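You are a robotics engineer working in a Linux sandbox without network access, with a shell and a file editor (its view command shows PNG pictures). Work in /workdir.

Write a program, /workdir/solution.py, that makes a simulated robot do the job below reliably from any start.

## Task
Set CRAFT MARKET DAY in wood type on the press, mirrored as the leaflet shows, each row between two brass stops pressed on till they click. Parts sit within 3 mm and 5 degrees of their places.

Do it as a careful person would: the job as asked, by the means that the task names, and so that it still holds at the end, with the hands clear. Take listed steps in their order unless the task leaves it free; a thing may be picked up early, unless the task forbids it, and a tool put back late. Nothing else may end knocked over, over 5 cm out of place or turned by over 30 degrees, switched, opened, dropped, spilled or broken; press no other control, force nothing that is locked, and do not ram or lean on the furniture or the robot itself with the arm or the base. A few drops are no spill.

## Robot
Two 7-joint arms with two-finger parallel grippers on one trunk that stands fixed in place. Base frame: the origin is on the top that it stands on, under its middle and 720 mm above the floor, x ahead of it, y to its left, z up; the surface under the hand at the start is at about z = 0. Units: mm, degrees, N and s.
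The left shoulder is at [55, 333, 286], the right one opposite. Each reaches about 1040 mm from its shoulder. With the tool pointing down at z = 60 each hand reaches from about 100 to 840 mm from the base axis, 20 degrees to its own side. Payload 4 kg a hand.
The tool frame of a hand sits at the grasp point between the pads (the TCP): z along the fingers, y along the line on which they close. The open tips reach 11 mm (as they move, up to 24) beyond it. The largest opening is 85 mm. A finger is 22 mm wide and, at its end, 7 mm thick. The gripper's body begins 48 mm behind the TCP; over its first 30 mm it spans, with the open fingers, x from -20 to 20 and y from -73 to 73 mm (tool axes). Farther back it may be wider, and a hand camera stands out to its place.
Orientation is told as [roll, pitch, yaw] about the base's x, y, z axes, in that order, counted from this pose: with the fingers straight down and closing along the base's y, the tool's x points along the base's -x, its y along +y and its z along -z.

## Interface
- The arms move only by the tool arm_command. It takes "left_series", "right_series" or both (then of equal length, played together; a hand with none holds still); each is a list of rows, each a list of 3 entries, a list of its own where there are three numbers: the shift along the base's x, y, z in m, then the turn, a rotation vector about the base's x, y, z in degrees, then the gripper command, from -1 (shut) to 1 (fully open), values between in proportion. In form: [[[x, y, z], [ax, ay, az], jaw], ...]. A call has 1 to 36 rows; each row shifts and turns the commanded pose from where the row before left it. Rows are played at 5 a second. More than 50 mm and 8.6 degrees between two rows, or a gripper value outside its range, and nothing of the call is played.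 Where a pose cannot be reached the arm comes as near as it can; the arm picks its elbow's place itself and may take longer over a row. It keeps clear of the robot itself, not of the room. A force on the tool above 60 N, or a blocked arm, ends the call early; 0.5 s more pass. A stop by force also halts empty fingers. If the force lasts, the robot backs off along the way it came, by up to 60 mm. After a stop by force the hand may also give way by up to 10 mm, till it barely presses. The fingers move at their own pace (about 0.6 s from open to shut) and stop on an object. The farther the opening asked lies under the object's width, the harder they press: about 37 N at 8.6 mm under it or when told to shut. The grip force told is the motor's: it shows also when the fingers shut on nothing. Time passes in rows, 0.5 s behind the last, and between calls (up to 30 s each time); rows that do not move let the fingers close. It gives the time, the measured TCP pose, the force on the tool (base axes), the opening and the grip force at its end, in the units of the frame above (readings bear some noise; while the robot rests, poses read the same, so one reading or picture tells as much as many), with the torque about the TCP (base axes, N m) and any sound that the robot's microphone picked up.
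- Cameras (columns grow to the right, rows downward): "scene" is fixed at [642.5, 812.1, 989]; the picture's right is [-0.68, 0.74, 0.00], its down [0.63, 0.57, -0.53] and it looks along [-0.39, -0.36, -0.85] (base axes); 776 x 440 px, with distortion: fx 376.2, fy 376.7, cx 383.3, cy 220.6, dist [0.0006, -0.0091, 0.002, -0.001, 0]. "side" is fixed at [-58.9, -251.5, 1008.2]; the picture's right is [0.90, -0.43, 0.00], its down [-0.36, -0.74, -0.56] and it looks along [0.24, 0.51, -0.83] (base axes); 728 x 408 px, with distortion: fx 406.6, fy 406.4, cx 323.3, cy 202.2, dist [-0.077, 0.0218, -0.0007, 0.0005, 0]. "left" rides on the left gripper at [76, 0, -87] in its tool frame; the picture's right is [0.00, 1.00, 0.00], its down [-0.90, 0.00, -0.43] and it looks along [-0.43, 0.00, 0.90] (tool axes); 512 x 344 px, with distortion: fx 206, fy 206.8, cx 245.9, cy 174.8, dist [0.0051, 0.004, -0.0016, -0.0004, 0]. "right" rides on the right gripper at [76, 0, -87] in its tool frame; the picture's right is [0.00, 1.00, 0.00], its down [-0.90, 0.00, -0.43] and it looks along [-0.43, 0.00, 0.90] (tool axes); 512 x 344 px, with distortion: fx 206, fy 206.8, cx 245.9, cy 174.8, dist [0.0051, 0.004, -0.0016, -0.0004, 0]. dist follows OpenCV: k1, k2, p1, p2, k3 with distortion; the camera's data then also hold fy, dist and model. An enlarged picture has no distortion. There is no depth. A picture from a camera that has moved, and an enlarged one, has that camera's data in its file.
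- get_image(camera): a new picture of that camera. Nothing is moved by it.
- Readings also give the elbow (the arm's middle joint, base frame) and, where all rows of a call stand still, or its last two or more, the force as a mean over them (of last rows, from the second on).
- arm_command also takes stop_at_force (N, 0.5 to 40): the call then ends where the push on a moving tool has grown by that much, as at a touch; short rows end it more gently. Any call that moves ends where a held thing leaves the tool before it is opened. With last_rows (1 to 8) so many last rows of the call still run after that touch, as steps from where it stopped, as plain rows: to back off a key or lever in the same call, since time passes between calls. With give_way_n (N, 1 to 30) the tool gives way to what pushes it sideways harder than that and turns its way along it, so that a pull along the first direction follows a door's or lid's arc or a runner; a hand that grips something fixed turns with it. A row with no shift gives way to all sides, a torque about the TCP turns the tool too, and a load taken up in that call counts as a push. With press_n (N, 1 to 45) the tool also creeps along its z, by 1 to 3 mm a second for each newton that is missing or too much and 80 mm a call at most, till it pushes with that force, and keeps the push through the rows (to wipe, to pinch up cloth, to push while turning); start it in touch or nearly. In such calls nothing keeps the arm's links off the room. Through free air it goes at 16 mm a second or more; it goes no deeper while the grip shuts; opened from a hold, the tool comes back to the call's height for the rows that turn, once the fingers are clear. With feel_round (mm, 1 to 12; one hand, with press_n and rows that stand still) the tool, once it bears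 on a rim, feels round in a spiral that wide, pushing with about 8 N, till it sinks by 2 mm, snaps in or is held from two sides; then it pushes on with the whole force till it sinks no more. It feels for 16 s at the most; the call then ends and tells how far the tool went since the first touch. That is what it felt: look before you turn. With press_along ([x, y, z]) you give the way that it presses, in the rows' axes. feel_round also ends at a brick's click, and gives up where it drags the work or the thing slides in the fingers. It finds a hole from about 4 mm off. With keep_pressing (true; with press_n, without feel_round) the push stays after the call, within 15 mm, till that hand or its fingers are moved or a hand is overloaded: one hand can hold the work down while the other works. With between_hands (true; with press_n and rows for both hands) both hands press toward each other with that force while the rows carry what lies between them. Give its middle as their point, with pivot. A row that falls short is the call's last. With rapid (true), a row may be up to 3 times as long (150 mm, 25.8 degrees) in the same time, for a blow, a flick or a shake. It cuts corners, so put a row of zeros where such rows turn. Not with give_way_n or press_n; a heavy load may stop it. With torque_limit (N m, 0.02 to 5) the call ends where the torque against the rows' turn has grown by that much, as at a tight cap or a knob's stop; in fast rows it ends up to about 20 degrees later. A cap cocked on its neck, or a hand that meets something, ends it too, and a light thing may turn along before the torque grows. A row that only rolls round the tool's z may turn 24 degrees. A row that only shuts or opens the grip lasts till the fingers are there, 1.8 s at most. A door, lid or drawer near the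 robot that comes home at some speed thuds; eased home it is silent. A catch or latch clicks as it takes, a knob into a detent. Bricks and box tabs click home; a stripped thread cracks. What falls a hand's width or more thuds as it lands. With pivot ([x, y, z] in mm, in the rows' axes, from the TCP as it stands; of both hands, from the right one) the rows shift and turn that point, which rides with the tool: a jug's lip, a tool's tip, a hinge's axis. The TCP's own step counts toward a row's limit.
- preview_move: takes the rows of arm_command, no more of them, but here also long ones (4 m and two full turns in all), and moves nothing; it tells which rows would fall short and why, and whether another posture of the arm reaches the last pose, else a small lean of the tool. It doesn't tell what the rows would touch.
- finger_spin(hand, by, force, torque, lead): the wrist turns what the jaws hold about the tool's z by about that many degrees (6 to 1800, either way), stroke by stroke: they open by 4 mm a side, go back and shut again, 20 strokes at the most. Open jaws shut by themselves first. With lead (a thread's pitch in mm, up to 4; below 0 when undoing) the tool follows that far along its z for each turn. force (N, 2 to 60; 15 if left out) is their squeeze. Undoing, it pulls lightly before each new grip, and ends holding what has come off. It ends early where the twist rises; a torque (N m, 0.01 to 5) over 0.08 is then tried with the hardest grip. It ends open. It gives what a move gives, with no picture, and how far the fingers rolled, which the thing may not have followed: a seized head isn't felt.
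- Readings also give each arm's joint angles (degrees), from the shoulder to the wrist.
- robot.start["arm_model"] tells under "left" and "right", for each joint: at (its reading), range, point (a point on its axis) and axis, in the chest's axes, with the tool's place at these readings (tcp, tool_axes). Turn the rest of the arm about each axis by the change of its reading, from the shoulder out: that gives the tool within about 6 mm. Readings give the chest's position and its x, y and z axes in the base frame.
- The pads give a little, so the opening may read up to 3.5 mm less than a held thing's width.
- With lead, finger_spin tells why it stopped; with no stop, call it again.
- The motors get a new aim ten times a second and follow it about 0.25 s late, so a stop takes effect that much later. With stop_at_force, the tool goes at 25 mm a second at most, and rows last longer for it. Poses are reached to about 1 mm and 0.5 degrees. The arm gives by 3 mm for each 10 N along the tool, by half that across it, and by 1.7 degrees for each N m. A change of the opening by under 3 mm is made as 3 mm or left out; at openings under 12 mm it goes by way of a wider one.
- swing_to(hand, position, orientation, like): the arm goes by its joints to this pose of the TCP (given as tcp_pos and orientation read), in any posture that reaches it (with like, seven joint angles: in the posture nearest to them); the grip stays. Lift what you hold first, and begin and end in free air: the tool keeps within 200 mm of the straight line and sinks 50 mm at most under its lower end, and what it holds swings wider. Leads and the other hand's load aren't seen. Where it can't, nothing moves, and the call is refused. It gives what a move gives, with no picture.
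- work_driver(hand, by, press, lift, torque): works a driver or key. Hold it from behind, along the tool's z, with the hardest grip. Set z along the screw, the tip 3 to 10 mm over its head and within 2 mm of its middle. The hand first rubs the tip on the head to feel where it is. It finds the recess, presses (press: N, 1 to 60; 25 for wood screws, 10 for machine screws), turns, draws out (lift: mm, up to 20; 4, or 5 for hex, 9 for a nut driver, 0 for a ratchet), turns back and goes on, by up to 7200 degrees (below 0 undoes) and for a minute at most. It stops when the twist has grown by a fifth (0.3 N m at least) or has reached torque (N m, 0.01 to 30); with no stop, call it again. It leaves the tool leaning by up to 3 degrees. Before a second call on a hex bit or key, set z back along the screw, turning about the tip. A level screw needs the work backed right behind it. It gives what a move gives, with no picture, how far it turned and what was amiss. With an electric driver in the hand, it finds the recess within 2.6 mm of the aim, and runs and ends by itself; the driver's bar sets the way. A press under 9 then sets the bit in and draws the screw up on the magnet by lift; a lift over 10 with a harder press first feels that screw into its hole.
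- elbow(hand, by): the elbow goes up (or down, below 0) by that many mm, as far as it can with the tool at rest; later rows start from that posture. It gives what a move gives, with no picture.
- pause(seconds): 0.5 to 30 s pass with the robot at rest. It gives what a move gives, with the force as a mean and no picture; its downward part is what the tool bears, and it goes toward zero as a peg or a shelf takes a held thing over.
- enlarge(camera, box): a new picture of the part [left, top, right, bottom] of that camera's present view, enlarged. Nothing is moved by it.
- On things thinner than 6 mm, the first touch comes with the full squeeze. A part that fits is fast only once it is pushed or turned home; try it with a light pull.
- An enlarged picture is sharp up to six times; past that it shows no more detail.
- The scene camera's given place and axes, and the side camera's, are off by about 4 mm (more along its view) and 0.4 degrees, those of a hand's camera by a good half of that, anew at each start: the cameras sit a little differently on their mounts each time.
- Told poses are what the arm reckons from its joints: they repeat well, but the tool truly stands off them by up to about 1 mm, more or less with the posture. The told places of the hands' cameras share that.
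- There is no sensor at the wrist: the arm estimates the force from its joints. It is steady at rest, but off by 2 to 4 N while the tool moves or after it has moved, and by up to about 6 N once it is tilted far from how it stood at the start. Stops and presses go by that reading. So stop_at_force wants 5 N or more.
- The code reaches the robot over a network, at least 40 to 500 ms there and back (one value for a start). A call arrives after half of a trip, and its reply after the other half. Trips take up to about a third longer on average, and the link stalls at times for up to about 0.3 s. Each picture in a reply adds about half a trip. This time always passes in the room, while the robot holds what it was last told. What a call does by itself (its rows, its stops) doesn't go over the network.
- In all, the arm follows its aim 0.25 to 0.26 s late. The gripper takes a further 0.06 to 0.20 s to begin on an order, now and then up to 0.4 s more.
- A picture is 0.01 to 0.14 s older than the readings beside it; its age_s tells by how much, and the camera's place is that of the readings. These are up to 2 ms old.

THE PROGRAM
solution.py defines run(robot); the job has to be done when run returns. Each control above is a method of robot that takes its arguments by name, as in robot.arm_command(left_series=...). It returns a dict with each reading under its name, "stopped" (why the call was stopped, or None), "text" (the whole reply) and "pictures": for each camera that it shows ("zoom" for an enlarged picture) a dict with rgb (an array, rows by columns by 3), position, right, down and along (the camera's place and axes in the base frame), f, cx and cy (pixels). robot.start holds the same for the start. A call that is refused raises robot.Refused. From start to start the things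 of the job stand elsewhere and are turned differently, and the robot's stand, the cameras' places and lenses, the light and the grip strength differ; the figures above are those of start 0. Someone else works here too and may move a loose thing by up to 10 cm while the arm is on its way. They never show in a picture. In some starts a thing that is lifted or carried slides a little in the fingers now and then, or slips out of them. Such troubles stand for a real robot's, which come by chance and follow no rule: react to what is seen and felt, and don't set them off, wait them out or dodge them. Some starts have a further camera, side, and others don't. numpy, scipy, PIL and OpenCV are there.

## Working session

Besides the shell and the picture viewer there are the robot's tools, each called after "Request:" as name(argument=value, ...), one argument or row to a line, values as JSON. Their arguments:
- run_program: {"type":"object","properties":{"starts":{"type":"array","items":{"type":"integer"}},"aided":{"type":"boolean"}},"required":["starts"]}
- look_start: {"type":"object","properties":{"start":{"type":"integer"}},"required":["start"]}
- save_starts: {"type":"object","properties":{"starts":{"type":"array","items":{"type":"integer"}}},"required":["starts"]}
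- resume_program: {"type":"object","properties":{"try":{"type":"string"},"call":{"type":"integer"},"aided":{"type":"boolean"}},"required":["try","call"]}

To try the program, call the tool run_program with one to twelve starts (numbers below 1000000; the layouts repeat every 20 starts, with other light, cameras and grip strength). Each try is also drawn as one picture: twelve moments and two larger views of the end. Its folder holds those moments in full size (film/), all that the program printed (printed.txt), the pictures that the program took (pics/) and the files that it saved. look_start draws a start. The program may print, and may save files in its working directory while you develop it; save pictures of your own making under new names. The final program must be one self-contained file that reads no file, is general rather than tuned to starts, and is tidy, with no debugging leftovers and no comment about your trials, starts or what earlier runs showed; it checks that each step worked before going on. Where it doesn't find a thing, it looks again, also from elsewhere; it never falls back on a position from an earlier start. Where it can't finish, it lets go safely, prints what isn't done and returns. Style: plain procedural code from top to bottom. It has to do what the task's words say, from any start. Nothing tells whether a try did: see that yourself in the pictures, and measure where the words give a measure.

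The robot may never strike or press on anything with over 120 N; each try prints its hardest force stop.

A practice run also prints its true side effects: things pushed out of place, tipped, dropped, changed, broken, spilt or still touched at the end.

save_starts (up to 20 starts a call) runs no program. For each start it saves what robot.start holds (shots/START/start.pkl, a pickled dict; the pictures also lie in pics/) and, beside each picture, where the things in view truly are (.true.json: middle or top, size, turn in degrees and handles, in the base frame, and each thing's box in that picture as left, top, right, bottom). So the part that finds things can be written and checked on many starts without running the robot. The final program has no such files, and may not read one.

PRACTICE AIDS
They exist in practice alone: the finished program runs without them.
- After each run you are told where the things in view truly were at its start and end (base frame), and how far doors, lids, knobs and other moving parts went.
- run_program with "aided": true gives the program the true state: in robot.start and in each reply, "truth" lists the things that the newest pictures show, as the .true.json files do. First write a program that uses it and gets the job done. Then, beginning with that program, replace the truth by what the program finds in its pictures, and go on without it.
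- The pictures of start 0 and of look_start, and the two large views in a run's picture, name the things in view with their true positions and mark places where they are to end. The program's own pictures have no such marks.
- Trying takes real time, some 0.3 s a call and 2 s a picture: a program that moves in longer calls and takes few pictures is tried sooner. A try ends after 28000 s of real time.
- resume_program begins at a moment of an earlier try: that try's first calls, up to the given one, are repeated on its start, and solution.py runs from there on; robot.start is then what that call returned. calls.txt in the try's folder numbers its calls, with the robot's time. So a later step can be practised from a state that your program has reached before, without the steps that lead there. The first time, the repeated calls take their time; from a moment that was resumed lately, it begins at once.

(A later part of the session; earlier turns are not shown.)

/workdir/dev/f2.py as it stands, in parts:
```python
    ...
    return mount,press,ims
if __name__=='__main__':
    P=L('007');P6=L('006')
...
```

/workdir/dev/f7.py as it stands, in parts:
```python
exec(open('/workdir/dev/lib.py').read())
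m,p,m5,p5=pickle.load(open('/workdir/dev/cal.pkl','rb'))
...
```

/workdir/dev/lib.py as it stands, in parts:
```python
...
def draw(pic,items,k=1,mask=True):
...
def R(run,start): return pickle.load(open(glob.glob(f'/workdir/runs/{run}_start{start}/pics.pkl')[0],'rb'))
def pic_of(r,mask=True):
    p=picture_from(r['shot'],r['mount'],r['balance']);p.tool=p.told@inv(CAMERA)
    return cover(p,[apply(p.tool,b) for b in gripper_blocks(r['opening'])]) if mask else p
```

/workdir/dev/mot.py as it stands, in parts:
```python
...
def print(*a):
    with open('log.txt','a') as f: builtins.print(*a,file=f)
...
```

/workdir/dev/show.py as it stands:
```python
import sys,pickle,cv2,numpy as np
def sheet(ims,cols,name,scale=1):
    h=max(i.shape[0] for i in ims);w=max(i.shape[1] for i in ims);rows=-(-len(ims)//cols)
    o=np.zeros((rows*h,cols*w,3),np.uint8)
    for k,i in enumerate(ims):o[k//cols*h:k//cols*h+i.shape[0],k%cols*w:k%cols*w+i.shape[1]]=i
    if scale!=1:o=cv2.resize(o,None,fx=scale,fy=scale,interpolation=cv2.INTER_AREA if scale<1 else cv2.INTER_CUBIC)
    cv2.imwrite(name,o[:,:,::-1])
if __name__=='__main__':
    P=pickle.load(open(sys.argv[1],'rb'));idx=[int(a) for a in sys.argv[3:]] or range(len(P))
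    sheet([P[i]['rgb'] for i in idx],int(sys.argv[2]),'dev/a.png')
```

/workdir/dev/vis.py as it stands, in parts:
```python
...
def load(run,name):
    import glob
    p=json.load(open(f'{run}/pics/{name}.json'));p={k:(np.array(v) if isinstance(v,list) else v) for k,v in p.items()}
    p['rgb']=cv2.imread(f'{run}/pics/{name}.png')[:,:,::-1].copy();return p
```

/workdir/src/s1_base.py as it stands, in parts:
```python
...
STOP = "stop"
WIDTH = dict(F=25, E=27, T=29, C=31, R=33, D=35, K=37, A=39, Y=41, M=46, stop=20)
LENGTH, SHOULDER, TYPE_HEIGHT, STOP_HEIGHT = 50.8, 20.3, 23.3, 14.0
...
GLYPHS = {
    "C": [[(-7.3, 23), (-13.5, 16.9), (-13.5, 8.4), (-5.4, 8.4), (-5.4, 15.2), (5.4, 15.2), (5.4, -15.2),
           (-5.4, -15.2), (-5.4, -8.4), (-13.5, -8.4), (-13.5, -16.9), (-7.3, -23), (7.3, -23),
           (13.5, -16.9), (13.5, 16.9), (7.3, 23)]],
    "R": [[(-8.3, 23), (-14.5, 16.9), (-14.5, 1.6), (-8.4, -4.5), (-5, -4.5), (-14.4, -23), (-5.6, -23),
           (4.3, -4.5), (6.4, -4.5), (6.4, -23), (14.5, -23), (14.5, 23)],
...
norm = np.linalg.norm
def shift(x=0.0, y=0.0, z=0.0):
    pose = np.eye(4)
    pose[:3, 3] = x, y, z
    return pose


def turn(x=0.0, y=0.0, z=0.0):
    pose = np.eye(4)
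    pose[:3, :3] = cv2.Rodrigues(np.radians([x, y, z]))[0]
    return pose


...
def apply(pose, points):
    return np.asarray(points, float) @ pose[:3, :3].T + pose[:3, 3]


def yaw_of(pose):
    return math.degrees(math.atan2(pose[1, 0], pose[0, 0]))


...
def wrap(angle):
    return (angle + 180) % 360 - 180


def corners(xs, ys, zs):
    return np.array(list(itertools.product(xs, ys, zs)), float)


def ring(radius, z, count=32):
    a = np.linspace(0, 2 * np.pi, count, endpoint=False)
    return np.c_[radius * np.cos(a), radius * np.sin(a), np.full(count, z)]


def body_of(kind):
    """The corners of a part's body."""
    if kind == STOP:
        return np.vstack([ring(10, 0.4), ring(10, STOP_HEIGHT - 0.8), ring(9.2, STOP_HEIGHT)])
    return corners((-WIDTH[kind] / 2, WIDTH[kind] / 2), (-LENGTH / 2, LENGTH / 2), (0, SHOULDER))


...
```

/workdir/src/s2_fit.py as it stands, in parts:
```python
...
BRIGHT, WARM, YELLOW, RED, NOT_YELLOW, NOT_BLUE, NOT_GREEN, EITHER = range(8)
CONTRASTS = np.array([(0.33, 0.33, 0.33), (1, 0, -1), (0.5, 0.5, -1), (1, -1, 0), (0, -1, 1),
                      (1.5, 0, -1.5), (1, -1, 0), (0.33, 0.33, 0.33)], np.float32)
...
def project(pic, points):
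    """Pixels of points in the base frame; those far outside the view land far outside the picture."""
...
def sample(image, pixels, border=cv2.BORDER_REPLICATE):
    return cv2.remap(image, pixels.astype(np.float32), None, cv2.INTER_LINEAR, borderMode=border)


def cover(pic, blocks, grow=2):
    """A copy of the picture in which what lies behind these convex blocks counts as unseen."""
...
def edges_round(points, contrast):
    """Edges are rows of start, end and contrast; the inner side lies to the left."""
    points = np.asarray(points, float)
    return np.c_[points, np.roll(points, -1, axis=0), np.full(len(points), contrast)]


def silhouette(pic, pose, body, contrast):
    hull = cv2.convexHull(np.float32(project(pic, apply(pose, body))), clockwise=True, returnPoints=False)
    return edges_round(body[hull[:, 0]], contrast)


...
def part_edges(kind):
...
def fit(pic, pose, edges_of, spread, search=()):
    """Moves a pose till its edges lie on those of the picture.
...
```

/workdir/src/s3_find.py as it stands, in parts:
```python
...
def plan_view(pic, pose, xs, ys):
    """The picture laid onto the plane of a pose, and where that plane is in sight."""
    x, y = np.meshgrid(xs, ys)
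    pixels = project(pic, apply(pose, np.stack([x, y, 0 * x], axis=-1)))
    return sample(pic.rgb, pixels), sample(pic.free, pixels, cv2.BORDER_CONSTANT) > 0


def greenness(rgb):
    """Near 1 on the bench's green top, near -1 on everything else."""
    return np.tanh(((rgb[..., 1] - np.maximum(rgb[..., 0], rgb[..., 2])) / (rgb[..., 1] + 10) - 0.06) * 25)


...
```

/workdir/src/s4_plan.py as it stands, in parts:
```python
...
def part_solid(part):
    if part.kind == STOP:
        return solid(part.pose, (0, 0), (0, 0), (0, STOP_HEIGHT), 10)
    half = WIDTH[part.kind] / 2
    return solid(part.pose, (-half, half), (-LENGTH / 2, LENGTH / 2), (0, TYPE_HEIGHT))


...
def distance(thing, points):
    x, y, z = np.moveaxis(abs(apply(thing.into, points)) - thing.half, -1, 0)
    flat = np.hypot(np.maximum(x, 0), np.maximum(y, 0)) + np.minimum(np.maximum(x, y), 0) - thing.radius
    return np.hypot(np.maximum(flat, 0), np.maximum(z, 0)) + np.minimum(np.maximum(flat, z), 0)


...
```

View /workdir/dev/a.png

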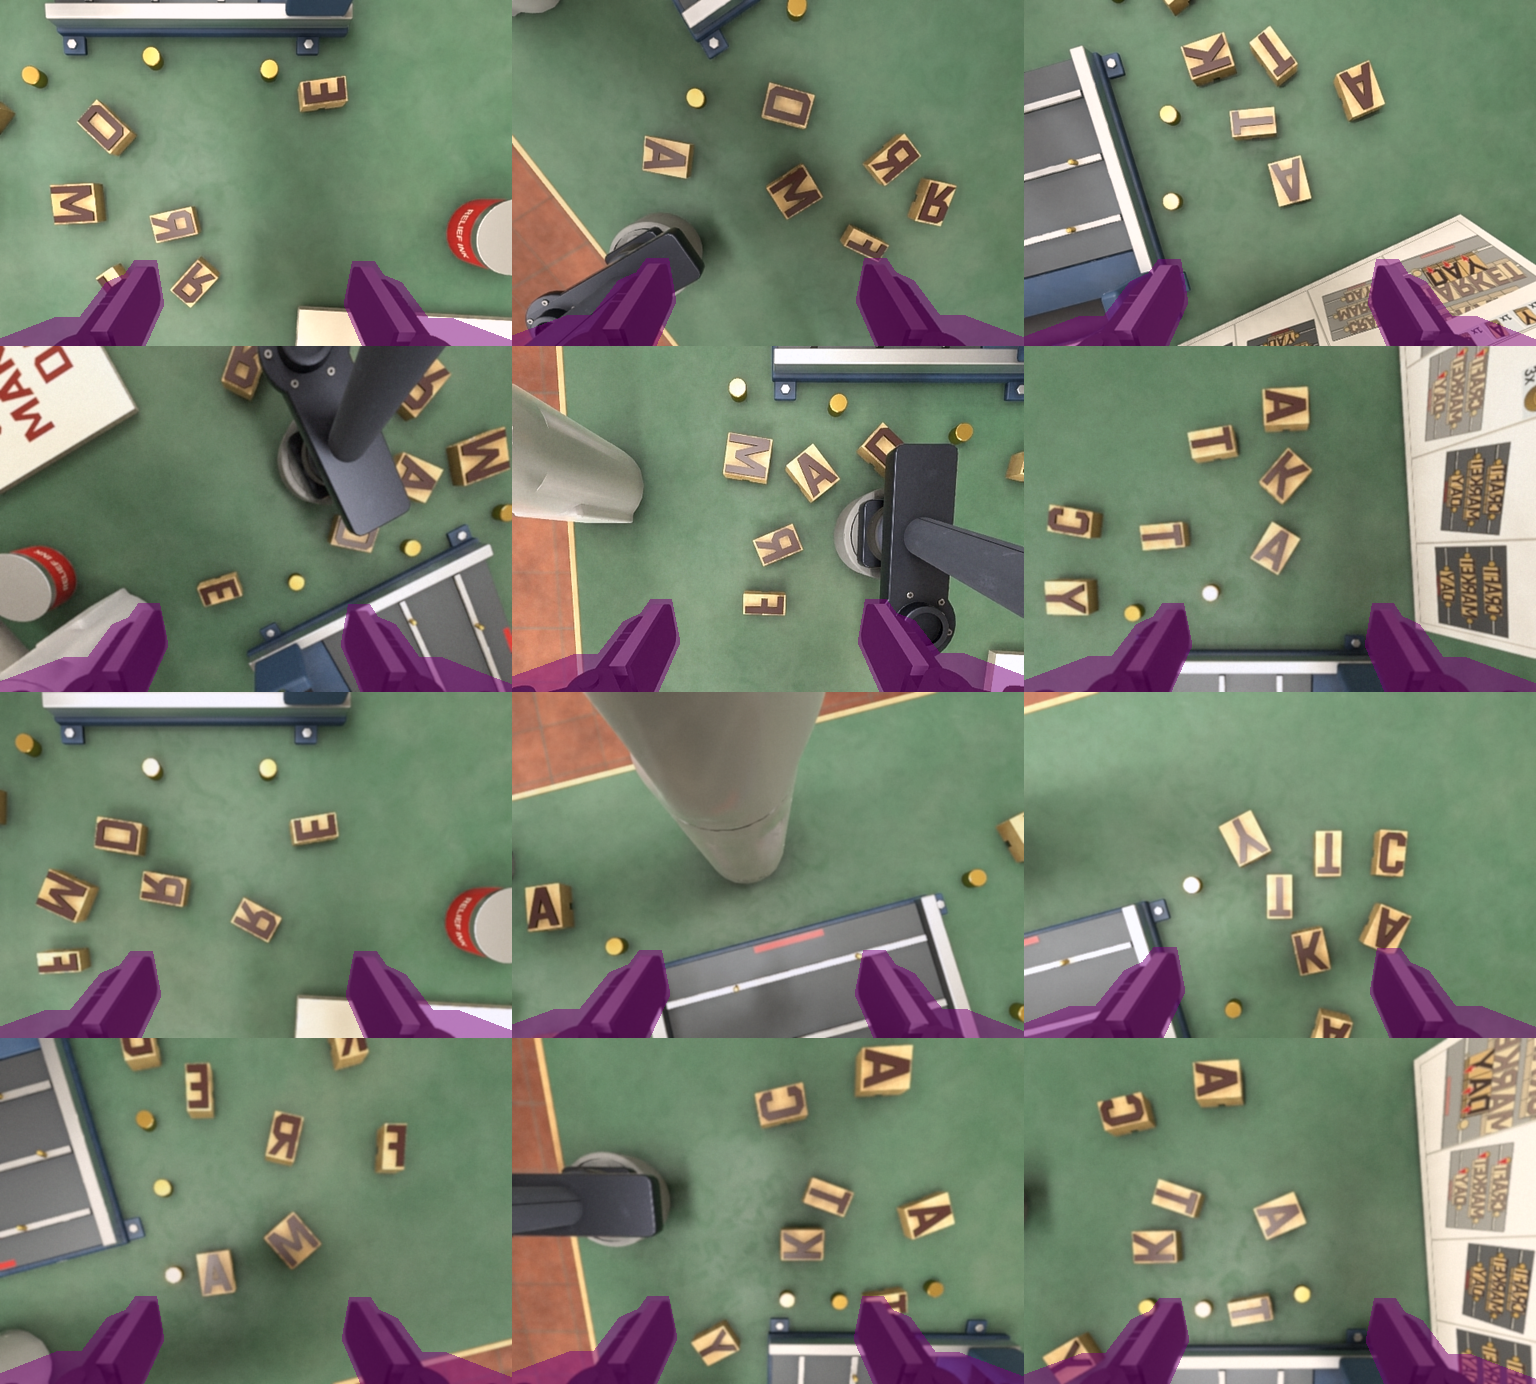

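```bash
cd /workdir; cat >> src/s3_find.py <<'E'
PATCH = np.arange(-37, 38, 2.0)


@functools.lru_cache(maxsize=None)
def letter_patterns():
    """For each letter at each yaw: its label, its wood as a pattern, the pattern's extent, and its block."""
    def filled(outlines, yaw):
        canvas = np.zeros((8 * len(PATCH),) * 2, np.uint8)
        turned = [np.array(outline) @ turn(z=yaw)[:2, :2].T for outline in outlines]
        cv2.fillPoly(canvas, [np.int32(np.round(4 * (outline + 38) - 0.5)) for outline in turned], 255)
        return cv2.resize(canvas, (len(PATCH),) * 2, interpolation=cv2.INTER_AREA).ravel() / np.float32(255)

    labels, patterns, extents, blocks = list(itertools.product(GLYPHS, range(0, 360, 6))), [], [], []
    for kind, yaw in labels:
        block, extent = (filled([np.array([(1, 1), (-1, 1), (-1, -1), (1, -1)]) * (WIDTH[kind] / 2 + rim, LENGTH / 2 + rim)], yaw)
                         for rim in (0, 2))
        wood = block - filled(GLYPHS[kind], yaw)
        pattern = extent * (wood - wood @ extent / extent.sum())
        patterns.append(pattern / math.sqrt(pattern @ wood))
        extents.append(extent)
        blocks.append(block / block.sum())
    return labels, np.array(patterns).T, np.array(extents).T, np.array(blocks).T


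def match_letter(pic, spot, reach=18):
    """The letter that lies face up near a spot (a level pose on what bears it), or None."""
    labels, patterns, extents, blocks = letter_patterns()
    grid = np.arange(PATCH[0] - reach, PATCH[-1] + reach + 1, 2.0)
    rgb, seen = plan_view(pic, spot @ shift(z=TYPE_HEIGHT - 1), np.repeat(grid, 2) + np.tile((-0.5, 0.5), len(grid)),
                          np.repeat(grid, 2) + np.tile((-0.5, 0.5), len(grid)))
    rgb = cv2.resize(rgb * seen[..., None], (len(grid),) * 2, interpolation=cv2.INTER_AREA)
    yellow, warm = (np.lib.stride_tricks.sliding_window_view(image, (len(PATCH),) * 2).reshape(-1, len(PATCH) ** 2)
                    for image in (rgb @ CONTRASTS[YELLOW], np.clip((rgb[..., 0] - rgb[..., 1]) / 8, 0, 1)))
    variation = yellow ** 2 @ extents - (yellow @ extents) ** 2 / extents.sum(0)
    scores = (yellow @ patterns) / np.sqrt(np.maximum(variation, 0) + 2000) + warm @ blocks - 1
    found = []
    for column in np.argsort(-scores.max(0))[:12]:
        (kind, yaw), index = labels[column], scores[:, column].argmax()
        if scores[index, column] > 0.3 and all(kind != other.kind or abs(wrap(yaw - other.yaw)) > 30 for other in found):
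            row, col = divmod(index, reach + 1)
            pose = spot @ shift(2 * col - reach, 2 * row - reach) @ turn(z=yaw)
            pose, share = fit(pic, pose, part_edges(kind), (3, 3, 1, 0.3, 0.3, 4), [(0, 3, 1), (1, 3, 1), (5, 4, 2)])
            found.append(Record(kind=kind, yaw=yaw, pose=pose, share=share, score=scores[index, column] + share))
    best = max(found, key=lambda part: part.score, default=None)
    return best if best and best.share > 0.55 and best.score > 1.2 else None


def match_stop(pic, spot, reach=8):
    """The stop that stands near a spot, or None."""
    pose, share = fit(pic, spot, part_edges(STOP), (4, 4, 1, 0.3, 0.3, 0.01), [(0, reach, 1), (1, reach, 1)])
    top = sample(pic.rgb, project(pic, apply(pose, ring(6, STOP_HEIGHT)))[None])[0]
    even = np.ptp(top.mean(1)) < 0.7 * top.mean() and greenness(top).mean() < -0.3
    return Record(kind=STOP, pose=pose, share=share, score=2 * share) if share > 0.6 and even else None


def share_in_sight(pic, part):
    outline = silhouette(pic, part.pose, body_of(part.kind), WARM)
    points = np.linspace(outline[:, :3], outline[:, 3:6], 4, endpoint=False)
    return sample(pic.free, project(pic, apply(part.pose, points)), cv2.BORDER_CONSTANT).mean()


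def find_parts(pic, bench):
    """The parts that lie on the bench in a picture, and the spots where something else lies."""
    xs, ys = np.arange(-700, 701, 2.0), np.arange(-350, 461, 2.0)
    rgb, seen = plan_view(pic, bench @ shift(z=15), xs, ys)
    something = cv2.morphologyEx(np.uint8(seen & (greenness(rgb) < 0)), cv2.MORPH_CLOSE, np.ones((2, 2)))
    depth = 2 * cv2.GaussianBlur(cv2.distanceTransform(something, cv2.DIST_L2, 5), (0, 0), 1.5)
    rows, cols = np.nonzero((depth == cv2.dilate(depth, np.ones((13, 13)))) & (depth > 4) & (depth < 36))
    parts, others = [], []
    for row, col in sorted(zip(rows, cols), key=lambda cell: -depth[cell]):
        spot = bench @ shift(xs[col], ys[row])
        round_it = sample(pic.rgb, project(pic, apply(spot, ring(55, 10)))[None])
        if any(distance(part_solid(part), spot[:3, 3]) < 8 for part in parts) or np.mean(greenness(round_it) > 0) < 0.2:
            continue
        part = match_stop(pic, spot) if depth[row, col] < 12 else None
        part = part or (match_letter(pic, spot) if depth[row, col] > 8 else None)
        if part and share_in_sight(pic, part) > 0.8 and all(norm((part.pose - other.pose)[:2, 3]) > 18 for other in parts):
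            parts.append(part)
        else:
            others.append(spot)
    return parts, others


E
cat > dev/f8.py <<'E'
exec(open('/workdir/dev/lib.py').read())
import sys
def truth(s):
    return [(t['name'][-1].upper() if 'letter' in t['name'] else STOP,np.array(t['centre']),t['yaw']) for t in json.load(open(glob.glob(f'/workdir/shots/{s%20}/pics/*scene*.true.json')[0]))['things']]
if __name__=='__main__':
  ims=[]
  for s in (20,21,26,29,33,36):
    P=R('012',s);T=truth(s);seen=set();stops=[];print('start',s)
    for i in range(6,11):
        pic=pic_of(P[i]);press=P[i]['press']
        pic=cover(pic,[apply(press,corners((-192,192),(-120,215),(0,30))),apply(press,corners((-180,180),(130,210),(0,140)))],0)
        t=time.time();parts,oth=find_parts(pic,press);line=''
        for p in parts:
            k=min(range(16),key=lambda k:norm(T[k][1][:2]-p.pose[:2,3]));d=norm(T[k][1][:2]-p.pose[:2,3])
            if p.kind==STOP and d>10: line+=f' s({p.share:.2f})';stops.append(p.pose[:2,3]);continue
            if p.kind==STOP: stops.append(p.pose[:2,3])
            a=0 if p.kind==STOP else wrap(yaw_of(p.pose)-T[k][2]);bad=T[k][0]!=p.kind or d>3 or abs(a)>3
            line+=f" {'BAD!' if bad else ''}{p.kind[0]}({p.share:.2f},{p.score-p.share:.2f},{d:.1f})";seen.add(k)
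        print(i,round(time.time()-t,1),line,'others',len(oth))
        if s in(36,20) and i!=8: ims.append(draw(pic,[(p.pose,part_edges(p.kind)(pic,p.pose),(0,0,255)) for p in parts]+[(o,edges_round(ring(5,15,6),0),(255,0,0)) for o in oth]))
    u=[];[u.append(x) for x in stops if all(norm(x-y)>10 for y in u)]
    print(' missing',[T[k][0] for k in range(14) if k not in seen],'stops',len(u))
  sheet(ims,3,'/workdir/dev/a.png')
E
python3 dev/f8.py
```

```text
start 20
6 0.4  M(0.96,0.81,0.8) D(0.96,0.71,0.9) R(0.97,0.84,1.1) R(1.00,0.82,0.6) E(0.98,0.78,0.8) s(0.96,0.96,1.2) s(0.79) others 5
7 0.3  M(0.94,0.84,1.4) R(0.95,0.70,1.3) A(1.00,0.88,1.3) R(0.92,0.77,0.8) D(1.00,0.80,0.8) F(0.89,0.70,1.9) s(0.80,0.80,1.2) others 5
8 0.1  A(0.94,0.76,0.8) Y(1.00,0.52,0.6) s(0.89,0.89,0.8) s(0.89) s(0.89) others 1
9 0.3  Y(1.00,0.69,1.1) K(1.00,0.80,0.9) C(0.93,0.80,1.4) T(1.00,0.81,1.0) T(1.00,0.86,1.1) s(0.95) s(0.79) others 2
10 0.3  K(0.96,0.80,2.0) A(0.94,0.81,1.9) A(1.00,0.90,1.1) T(1.00,0.83,2.0) T(1.00,0.75,2.1) s(0.83) others 2
 missing [] stops 4
start 21
6 0.3  D(1.00,0.67,0.2) R(1.00,0.67,0.2) E(0.96,0.60,0.3) R(1.00,0.84,0.6) s(0.83,0.83,0.1) s(1.00) others 2
7 0.2  M(0.96,0.34,0.5) R(0.97,0.55,0.4) BAD!F(0.71,0.49,5.7) s(0.95,0.95,0.5) others 5
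8 0.2  A(0.95,0.67,0.9) T(1.00,0.62,1.6) s(0.91) s(0.86) others 3
9 0.2  Y(1.00,0.81,0.2) K(0.99,0.63,0.5) C(0.98,0.32,0.6) T(1.00,0.40,1.0) s(0.80) s(0.85) s(0.88) others 3
10 0.3  A(0.94,0.84,1.1) Y(1.00,0.85,0.1) K(0.98,0.79,0.3) A(1.00,0.85,0.5) T(1.00,0.76,0.3) T(1.00,0.92,0.9) s(0.97) others 1
 missing ['F'] stops 6
start 26
6 0.3  R(0.75,0.72,0.5) D(0.97,0.81,1.2) E(0.76,0.85,1.1) s(0.73) s(0.77,0.77,0.6) others 2
7 0.3  M(0.94,0.81,0.7) A(0.95,0.83,1.0) R(0.93,0.74,0.3) F(0.84,0.62,1.2) E(0.93,0.66,1.0) s(0.73,0.73,0.9) s(0.82,0.82,0.8) s(0.71) others 3
8 0.1  others 13
9 0.3  Y(0.95,0.82,1.6) A(0.94,0.81,1.0) K(0.80,0.83,1.7) A(0.90,0.75,1.0) C(0.97,0.85,0.5) T(0.90,0.86,1.2) s(0.95) s(0.77) s(0.74) others 2
10 0.3  A(0.87,0.82,1.4) K(0.95,0.86,0.8) A(1.00,0.85,0.6) C(0.95,0.73,0.3) T(1.00,0.80,1.1) T(0.98,0.84,1.0) s(0.76) s(1.00) others 2
 missing [] stops 6
start 29
6 0.3  M(0.81,0.74,2.5) D(0.90,0.78,1.6) R(0.94,0.78,1.0) R(0.90,0.81,0.5) F(0.81,0.42,2.5) E(0.89,0.77,1.5) s(0.80,0.80,2.0) BAD!s(0.90,0.90,3.4) s(0.85) others 3
7 0.3  M(0.86,0.78,1.9) A(0.95,0.87,1.7) D(0.94,0.76,1.6) R(0.85,0.71,1.9) R(1.00,0.71,1.7) F(0.98,0.69,1.7) s(0.71,0.71,1.8) s(0.77,0.77,2.1) others 3
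8 0.1  A(0.87,0.79,2.2) s(0.79,0.79,1.5) s(0.85) others 1
9 0.3  A(0.98,0.55,0.5) Y(0.98,0.85,0.3) K(0.95,0.84,1.6) C(0.94,0.77,1.0) T(0.94,0.70,0.5) T(0.87,0.65,0.2) s(0.71) s(0.77) others 1
10 0.3  A(1.00,0.87,0.6) A(0.98,0.80,0.8) K(0.97,0.87,1.3) T(1.00,0.80,1.0) s(0.70) s(0.97) s(0.86) others 5
 missing [] stops 6
start 33
6 0.3  D(0.93,0.63,0.8) R(0.85,0.76,0.2) R(1.00,0.73,0.2) E(0.80,0.64,0.7) s(0.79) others 6
7 0.3  M(0.88,0.79,0.6) A(0.98,0.81,0.8) R(0.89,0.72,0.5) D(1.00,0.77,1.2) R(0.95,0.79,0.6) F(0.94,0.40,1.2) s(0.88,0.88,0.6) others 5
8 0.1  Y(0.93,0.73,1.3) A(0.94,0.69,0.7) s(0.97,0.97,0.6) s(0.82) others 2
9 0.3  A(0.97,0.74,1.8) Y(1.00,0.86,1.8) A(1.00,0.41,2.2) K(1.00,0.88,2.4) C(1.00,0.78,2.3) T(1.00,0.83,2.1) T(1.00,0.83,2.0) s(0.95) s(0.78) s(0.94) others 0
10 0.4  Y(1.00,0.79,2.2) A(0.98,0.82,2.4) A(1.00,0.87,1.8) K(0.98,0.86,2.6) C(1.00,0.73,2.5) T(1.00,0.74,2.1) T(1.00,0.68,1.9) s(1.00) s(0.80) others 0
 missing [] stops 5
start 36
6 0.2  M(0.90,0.78,1.9) E(0.89,0.71,0.9) s(0.83) others 6
7 0.3  M(0.95,0.70,1.7) A(1.00,0.63,1.8) R(0.98,0.85,1.4) F(0.96,0.77,1.5) s(0.95,0.95,2.1) s(0.88) others 4
8 0.1  s(0.89,0.89,0.6) others 2
9 0.3  A(0.97,0.71,1.0) A(0.95,0.76,1.3) Y(1.00,0.79,1.0) K(1.00,0.77,1.2) T(0.96,0.77,1.7) C(1.00,0.85,1.6) T(1.00,0.86,1.3) s(0.80) s(1.00) s(0.79) others 0
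10 0.3  Y(1.00,0.72,2.8) A(0.97,0.83,0.6) A(1.00,0.89,1.1) K(0.86,0.89,1.0) T(0.96,0.76,1.4) C(1.00,0.74,2.2) T(0.98,0.79,1.2) s(0.70) s(0.77) others 0
 missing ['R', 'D'] stops 5
```

```bash
cd /workdir && ls . src dev && cat build.sh && cat src/s1_base.py src/s2_fit.py
```

```text
.:
__pycache__
build.sh
dev
pics
runs
shots
solution.py
src
start0

dev:
a.png
ba18.pkl
cal.pkl
e1.py
e2.py
e3.py
e4.py
e5.py
f1.py
f2.py
f3.py
f4.py
f5.py
f6.py
f7.py
f8.py
hooks.py
kin.py
lay.pkl
lay.py
lib.py
m_left.png
m_right.png
m_scene.png
m_side.png
mont.py
mot.py
press0.pkl
r18.png
r5.png
show.py
t1.py
t2.py
t3.py
t4.py
t5.py
t6.py
t7.py
t8.py
vis.py
x1.py
y21.png
y22.png

src:
s1_base.py
s2_fit.py
s3_find.py
s4_plan.py
s5_move.py
s6_prep.py
#!/bin/bash
cd /workdir; cat src/s*.py "$@" > solution.py; python3 -m py_compile solution.py && wc -l solution.py
"""Sets CRAFT MARKET DAY in wood type on the press, each row between two brass stops.

Lengths are in mm and angles in degrees; a pose is a 4 x 4 matrix. In the press's frame x runs to
the right and y toward the roller, from the table under the middle of the middle bar. A part's frame
lies in the middle of its underside, and a letter's y points to the top of its glyph.
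"""
import functools
import itertools
import math
from types import SimpleNamespace as Record

import cv2
import numpy as np
from scipy.optimize import least_squares
from scipy.spatial.transform import Rotation

# ---------------------------------------------------------------- the things of the job

ROWS = (("CRAFT", 72.0), ("MARKET", 0.0), ("DAY", -72.0))
STOP = "stop"
WIDTH = dict(F=25, E=27, T=29, C=31, R=33, D=35, K=37, A=39, Y=41, M=46, stop=20)
LENGTH, SHOULDER, TYPE_HEIGHT, STOP_HEIGHT = 50.8, 20.3, 23.3, 14.0
BED, BAR_TOP, PIN_TOP, PLAY = 20.0, 24.0, 33.0, 0.4
LEAFLET_LEAN = 25.5
# Outlines of the mirrored glyphs as seen from above; a second outline is a hole.
GLYPHS = {
    "C": [[(-7.3, 23), (-13.5, 16.9), (-13.5, 8.4), (-5.4, 8.4), (-5.4, 15.2), (5.4, 15.2), (5.4, -15.2),
           (-5.4, -15.2), (-5.4, -8.4), (-13.5, -8.4), (-13.5, -16.9), (-7.3, -23), (7.3, -23),
           (13.5, -16.9), (13.5, 16.9), (7.3, 23)]],
    "R": [[(-8.3, 23), (-14.5, 16.9), (-14.5, 1.6), (-8.4, -4.5), (-5, -4.5), (-14.4, -23), (-5.6, -23),
           (4.3, -4.5), (6.4, -4.5), (6.4, -23), (14.5, -23), (14.5, 23)],
          [(6.4, 15.2), (6.4, 3.2), (-6.3, 3.2), (-6.3, 15.2)]],
    "A": [[(-5.3, 23), (-17.5, -23), (-9, -23), (-6.2, -14), (6.2, -14), (9, -23), (17.5, -23), (5.3, 23)],
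          [(0, 9.4), (4.3, -6.6), (-4.3, -6.6)]],
    "F": [[(-10.4, 23), (-10.4, 15.2), (2.4, 15.2), (2.4, 3.9), (-7.4, 3.9), (-7.4, -3.9), (2.4, -3.9),
           (2.4, -23), (10.5, -23), (10.5, 23)]],
    "T": [[(12.5, 23), (-12.5, 23), (-12.5, 15.5), (-4.2, 15.5), (-4.2, -23), (4.2, -23), (4.2, 15.5),
           (12.5, 15.5)]],
    "M": [[(-21, 23), (-21, -23), (-12.9, -23), (-12.9, 9.7), (-3.8, -13.7), (3.8, -13.7), (12.9, 9.7),
           (12.9, -23), (21, -23), (21, 23), (10, 23), (0, -3), (-10, 23)]],
    "K": [[(-16.2, 23), (-2.9, 2), (-16.4, -23), (-6.6, -23), (3, -6.5), (8.4, -6.5), (8.4, -23), (16.5, -23),
           (16.5, 23), (8.4, 23), (8.4, 3.6), (6.8, 3.6), (-6.3, 23)]],
    "E": [[(-11.5, 23), (-11.5, 15.2), (3.4, 15.2), (3.4, 3.9), (-8.2, 3.9), (-8.2, -3.9), (3.4, -3.9),
           (3.4, -15.2), (-11.5, -15.2), (-11.5, -23), (11.5, -23), (11.5, 23)]],
    "D": [[(-9.4, 23), (-15.5, 16.9), (-15.5, -16.9), (-9.4, -23), (15.5, -23), (15.5, 23)],
          [(-7.4, 15.2), (7.4, 15.2), (7.4, -15.2), (-7.4, -15.2)]],
    "Y": [[(18.5, 23), (9.9, 23), (0, 5.8), (-9.9, 23), (-18.5, 23), (-4.6, -3), (-4.6, -23), (4.6, -23),
           (4.6, -3)]],
}
# A row fills the room between its two stops, which gives the places of the pins.
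PINS = [(side * (sum(WIDTH[c] + PLAY for c in word) + PLAY + WIDTH[STOP]) / 2, y)
        for side in (1, -1) for word, y in ROWS]


class Trouble(Exception):
    """A step did not work out."""


# ---------------------------------------------------------------- poses

DOWN = np.diag([-1.0, 1.0, -1.0, 1.0])
inv = np.linalg.inv
norm = np.linalg.norm


def shift(x=0.0, y=0.0, z=0.0):
    pose = np.eye(4)
    pose[:3, 3] = x, y, z
    return pose


def turn(x=0.0, y=0.0, z=0.0):
    pose = np.eye(4)
    pose[:3, :3] = cv2.Rodrigues(np.radians([x, y, z]))[0]
    return pose


def nudge(six):
    return shift(*six[:3]) @ turn(*six[3:])


def six_of(pose):
    return np.r_[pose[:3, 3], Rotation.from_matrix(pose[:3, :3]).as_rotvec(degrees=True)]


def apply(pose, points):
    return np.asarray(points, float) @ pose[:3, :3].T + pose[:3, 3]


def yaw_of(pose):
    return math.degrees(math.atan2(pose[1, 0], pose[0, 0]))


def lean_of(pose):
    return math.degrees(math.acos(np.clip(pose[2, 2], -1, 1)))


def wrap(angle):
    return (angle + 180) % 360 - 180


def corners(xs, ys, zs):
    return np.array(list(itertools.product(xs, ys, zs)), float)


def ring(radius, z, count=32):
    a = np.linspace(0, 2 * np.pi, count, endpoint=False)
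    return np.c_[radius * np.cos(a), radius * np.sin(a), np.full(count, z)]


def body_of(kind):
    """The corners of a part's body."""
    if kind == STOP:
        return np.vstack([ring(10, 0.4), ring(10, STOP_HEIGHT - 0.8), ring(9.2, STOP_HEIGHT)])
    return corners((-WIDTH[kind] / 2, WIDTH[kind] / 2), (-LENGTH / 2, LENGTH / 2), (0, SHOULDER))


# ---------------------------------------------------------------- the shape of the robot

HANDS = ("left", "right")
CAMERA = shift(76, 0, -87) @ turn(y=-25.4) @ turn(z=90)
UPPER_ARM, FOREARM, HAND_LENGTH = 421.0, 314.0, 310.0
SHORTEST, LONGEST = 243.0, 733.0


def tip_of(opening):
    """How far the fingertips reach beyond the TCP."""
    return 0.96 * math.sqrt(57.15 ** 2 - (opening / 2 - 5) ** 2) - 30.4


def gripper_prisms(opening):
    """The gripper as prisms along the tool's x: half length, outline in y and z, spacing of test points."""
    y, tip = opening / 2, tip_of(opening)
    knuckle = (61 + 0.12 * opening, -62 - 0.25 * opening)
    finger = [(11, [(y, tip), (y + 7.5, tip), (y + 7.5, tip - 38), (y, tip - 38)], 5),
              (9, [(y + 7, tip - 5), (y + 14, tip - 12), (y + 14, tip - 40), (y + 7, tip - 40)], 8),
              (14, [(y + 3, tip - 35), (y + 17, tip - 35), (y + 32, tip - 46), (y + 32, tip - 58), (y, tip - 52)], 9),
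              (20, [(y - 2, tip - 46), (y + 12, tip - 50), (22, -80), (6, -76)], 15),
              (14, [(y + 20, tip - 56), (y + 32, tip - 56), knuckle, (34, -92), (26, -80)], 15)]
    other = [(half, [(-a, b) for a, b in outline], step) for half, outline, step in finger]
    return finger + other + [(21, [(-32, -66), (32, -66), (38, -95), (-38, -95)], 15)]


def gripper_blocks(opening):
    return [np.array([(x, y, z) for x in (-half, half) for y, z in outline])
            for half, outline, _ in gripper_prisms(opening)]


def balls(points, radius=0.0):
    return np.c_[points, np.full(len(points), radius)]


@functools.lru_cache(maxsize=None)
def hand_shape(opening):
    """The hand as groups of balls (x, y, z, radius) in the tool's frame."""
    groups = []
    for half, outline, step in gripper_prisms(opening):
        rim = np.vstack([np.linspace(a, b, math.ceil(math.dist(a, b) / step), endpoint=False)
                         for a, b in zip(outline, outline[1:] + outline[:1])])
        points = [(x, y, z) for x in np.linspace(-half, half, math.ceil(2 * half / step) + 1) for y, z in rim]
        groups.append(balls(points, 0.0 if step < 9 else 2.0))
    camera = balls(corners((70, 88), (-12, 0, 12), (-105, -88)), 16)
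    plug = balls(corners((-46,), (-12, 0, 12), (-130, -115, -100)), 12)
    fin = balls(corners((40, 58), (-28, 0, 28), (-162,)), 28)
    body = balls(corners((0,), (0,), np.arange(-115, -300, -22)), 48)
    return (np.vstack(groups[0:2] + groups[5:7]), np.vstack(groups[2:5] + groups[7:]),
            np.vstack([camera, plug, fin, body, balls([(0, 0, -HAND_LENGTH)], 72)]))


# ---------------------------------------------------------------- fitting outlines to pictures

# Colour weights that are higher on the inner side of an edge than on its outer side.
BRIGHT, WARM, YELLOW, RED, NOT_YELLOW, NOT_BLUE, NOT_GREEN, EITHER = range(8)
CONTRASTS = np.array([(0.33, 0.33, 0.33), (1, 0, -1), (0.5, 0.5, -1), (1, -1, 0), (0, -1, 1),
                      (1.5, 0, -1.5), (1, -1, 0), (0.33, 0.33, 0.33)], np.float32)


def picture_from(shot, mount=np.eye(4), balance=1.0):
    told = np.eye(4)
    told[:3] = np.stack([shot["right"], shot["down"], shot["along"], shot["position"]], axis=1)
    told[:3, :3] = Rotation.from_matrix(told[:3, :3]).as_matrix()
    rgb = np.asarray(shot["rgb"], np.float32) * np.float32(balance)
    return Record(rgb=rgb, told=told, pose=told @ mount, dist=shot.get("dist"),
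                  focal=np.array([shot["f"], shot.get("fy", shot["f"])]),
                  centre=np.array([shot["cx"], shot["cy"]]), free=np.ones(rgb.shape[:2], np.uint8))


def project(pic, points):
    """Pixels of points in the base frame; those far outside the view land far outside the picture."""
    local = apply(inv(pic.pose), points)
    xy = np.clip(local[..., :2] / np.maximum(local[..., 2:], 1.0), -20, 20)
    if pic.dist is not None:
        k1, k2, p1, p2, k3 = pic.dist
        x, y = xy[..., 0], xy[..., 1]
        r = np.minimum(x * x + y * y, 2.5)
        xy = xy * (1 + k1 * r + k2 * r * r + k3 * r ** 3)[..., None] + np.stack(
            [2 * p1 * x * y + p2 * (r + 2 * x * x), p1 * (r + 2 * y * y) + 2 * p2 * x * y], axis=-1)
    return xy * pic.focal + pic.centre


def sample(image, pixels, border=cv2.BORDER_REPLICATE):
    return cv2.remap(image, pixels.astype(np.float32), None, cv2.INTER_LINEAR, borderMode=border)


def cover(pic, blocks, grow=2):
    """A copy of the picture in which what lies behind these convex blocks counts as unseen."""
    hidden = np.zeros_like(pic.free)
    for block in blocks:
        if apply(inv(pic.pose), block)[:, 2].max() > 1:
            cv2.fillConvexPoly(hidden, cv2.convexHull(np.int32(np.round(project(pic, block)))), 1)
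    hidden = cv2.dilate(hidden, np.ones((2 * grow + 1, 2 * grow + 1), np.uint8))
    return Record(**{**vars(pic), "free": pic.free & (1 - hidden)})


def edges_round(points, contrast):
    """Edges are rows of start, end and contrast; the inner side lies to the left."""
    points = np.asarray(points, float)
    return np.c_[points, np.roll(points, -1, axis=0), np.full(len(points), contrast)]


def silhouette(pic, pose, body, contrast):
    hull = cv2.convexHull(np.float32(project(pic, apply(pose, body))), clockwise=True, returnPoints=False)
    return edges_round(body[hull[:, 0]], contrast)


def press_edges(pic, pose):
    def patch(x0, x1, y0, y1, z, contrast):
        return edges_round([(x0, y0, z), (x1, y0, z), (x1, y1, z), (x0, y1, z)], contrast)

    pin = np.vstack([ring(3, BAR_TOP, 12), ring(3, PIN_TOP - 1, 12), ring(2, PIN_TOP, 12)])
    edges = [patch(-148, 148, y - 3.4, y + 3.4, BAR_TOP - 0.3, BRIGHT) for _, y in ROWS]
    edges += [silhouette(pic, pose, pin + (x, y, 0), YELLOW) for x, y in PINS]
    return np.vstack(edges + [patch(-40, 40, -111, -104, BED, RED)])


def part_edges(kind):
    def edges_of(pic, pose):
        edges = [silhouette(pic, pose, body_of(kind), WARM)]
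        if kind == STOP:
            return np.vstack(edges + [edges_round(ring(9.2, STOP_HEIGHT), EITHER)])
        eye = apply(inv(pose), pic.pose[:3, 3])
        for outline in GLYPHS[kind]:
            face = edges_round(np.c_[outline, np.full(len(outline), TYPE_HEIGHT)], NOT_YELLOW)
            wall_seen = np.cross(face[:, 3:6] - face[:, :3], eye - face[:, :3])[:, 2] < 0
            face[wall_seen, 2] = face[wall_seen, 5] = SHOULDER
            edges.append(face)
        return np.vstack(edges if eye[2] > TYPE_HEIGHT else edges[:1])
    return edges_of


def edge_profiles(pic, pose, edges, reach):
    """For points along the edges: the contrast across the edge, and how the six motions move them."""
    ends = project(pic, apply(pose, edges[:, :6].reshape(-1, 2, 3)))
    counts = np.clip(norm(ends[:, 1] - ends[:, 0], axis=1) / 5, 1, 60).astype(int)
    along = np.concatenate([(np.arange(n) + 0.5) / n for n in counts])[:, None]
    edges = np.repeat(edges, counts, axis=0)
    points = edges[:, :3] + along * (edges[:, 3:6] - edges[:, :3])
    pixels = project(pic, apply(pose, points))
    tangent = project(pic, apply(pose, points + 0.01 * (edges[:, 3:6] - edges[:, :3]))) - pixels
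    seen = sample(pic.free, pixels[None], cv2.BORDER_CONSTANT)[0] > 0
    if seen.sum() < 8:
        return None
    points, pixels, tangent, contrast = points[seen], pixels[seen], tangent[seen], edges[seen, 6].astype(int)
    tangent /= norm(tangent, axis=1, keepdims=True) + 1e-9
    outward = np.c_[-tangent[:, 1], tangent[:, 0]]
    steps = np.arange(-2 * reach - 3, 2 * reach + 4)[None, :, None] / 2
    line = pixels[:, None] + steps * outward[:, None]
    colour = sum(sample(pic.rgb, line + s * tangent[:, None]) for s in (-1.2, 0, 1.2)) / 3
    value = np.einsum("nsc,nc->ns", colour, CONTRASTS[contrast])
    drop = (value[:, :-6] + value[:, 1:-5] + value[:, 2:-4] - value[:, 4:-2] - value[:, 5:-1] - value[:, 6:]) / 3
    drop[contrast == EITHER] = abs(drop[contrast == EITHER])
    motions = [((project(pic, apply(pose @ nudge(0.01 * unit), points)) - pixels) * outward).sum(1) / 0.01
               for unit in np.eye(6)]
    return drop, np.stack(motions, axis=1), contrast


def fit(pic, pose, edges_of, spread, search=()):
    """Moves a pose till its edges lie on those of the picture.

    spread tells how far each of the six motions may be off; search lists (motion, range, step) to try
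    first. Gives the pose and the share of the visible edges that the picture bears out.
    """
    first = pose
    if search:
        tries = np.zeros((1, 6))
        for motion, span, step in search:
            tries = (tries[:, None] + np.arange(-span, span + 1e-6, step)[:, None] * np.eye(6)[motion]).reshape(-1, 6)
        found = edge_profiles(pic, pose, edges_of(pic, pose), 40)
        if found is None:
            return pose, 0.0
        drop, motions, _ = found
        coarse = max(step * np.percentile(abs(motions[:, motion]), 80) for motion, _, step in search)
        gain = cv2.dilate(np.float32(np.tanh(np.maximum(drop, 0) / 25)), np.ones((1, 2 * int(coarse) + 1)))
        index = np.clip(np.round(2 * tries @ motions.T).astype(int) + 80, 0, 160)
        pose = pose @ nudge(tries[gain[np.arange(len(gain)), index].sum(1).argmax()])
    share = 0.0
    for reach in (6, 6, 4, 4, 3, 2, 2):
        found = edge_profiles(pic, pose, edges_of(pic, pose), reach)
        if found is None:
            return pose, 0.0
        drop, motions, _ = found
        rows, offsets = np.arange(len(drop)), np.arange(-2 * reach, 2 * reach + 1) / 2
        best = np.clip((drop * np.exp(-0.5 * (offsets / reach) ** 2)).argmax(1), 1, len(offsets) - 2)
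        before, peak, after = (drop[rows, best + k] for k in (-1, 0, 1))
        miss = offsets[best] + np.clip(0.25 * (after - before) / np.maximum(2 * peak - before - after, 1e-3), -1, 1)
        trust = np.clip((peak - 4) / 20, 0, 1)
        prior, so_far, step = np.diag(1 / np.square(spread)), six_of(inv(first) @ pose), np.zeros(6)
        for scale in (reach, reach / 2, reach / 3, reach / 3):
            weight = trust / (1 + ((miss - motions @ step) / scale) ** 2) ** 2
            step = np.linalg.solve(motions.T @ (weight[:, None] * motions) + prior,
                                   motions.T @ (weight * miss) - prior @ so_far)
        pose = pose @ nudge(step)
        share = float(np.mean((peak > 8) & (abs(miss - motions @ step) < 1.3)))
    return pose, share
```

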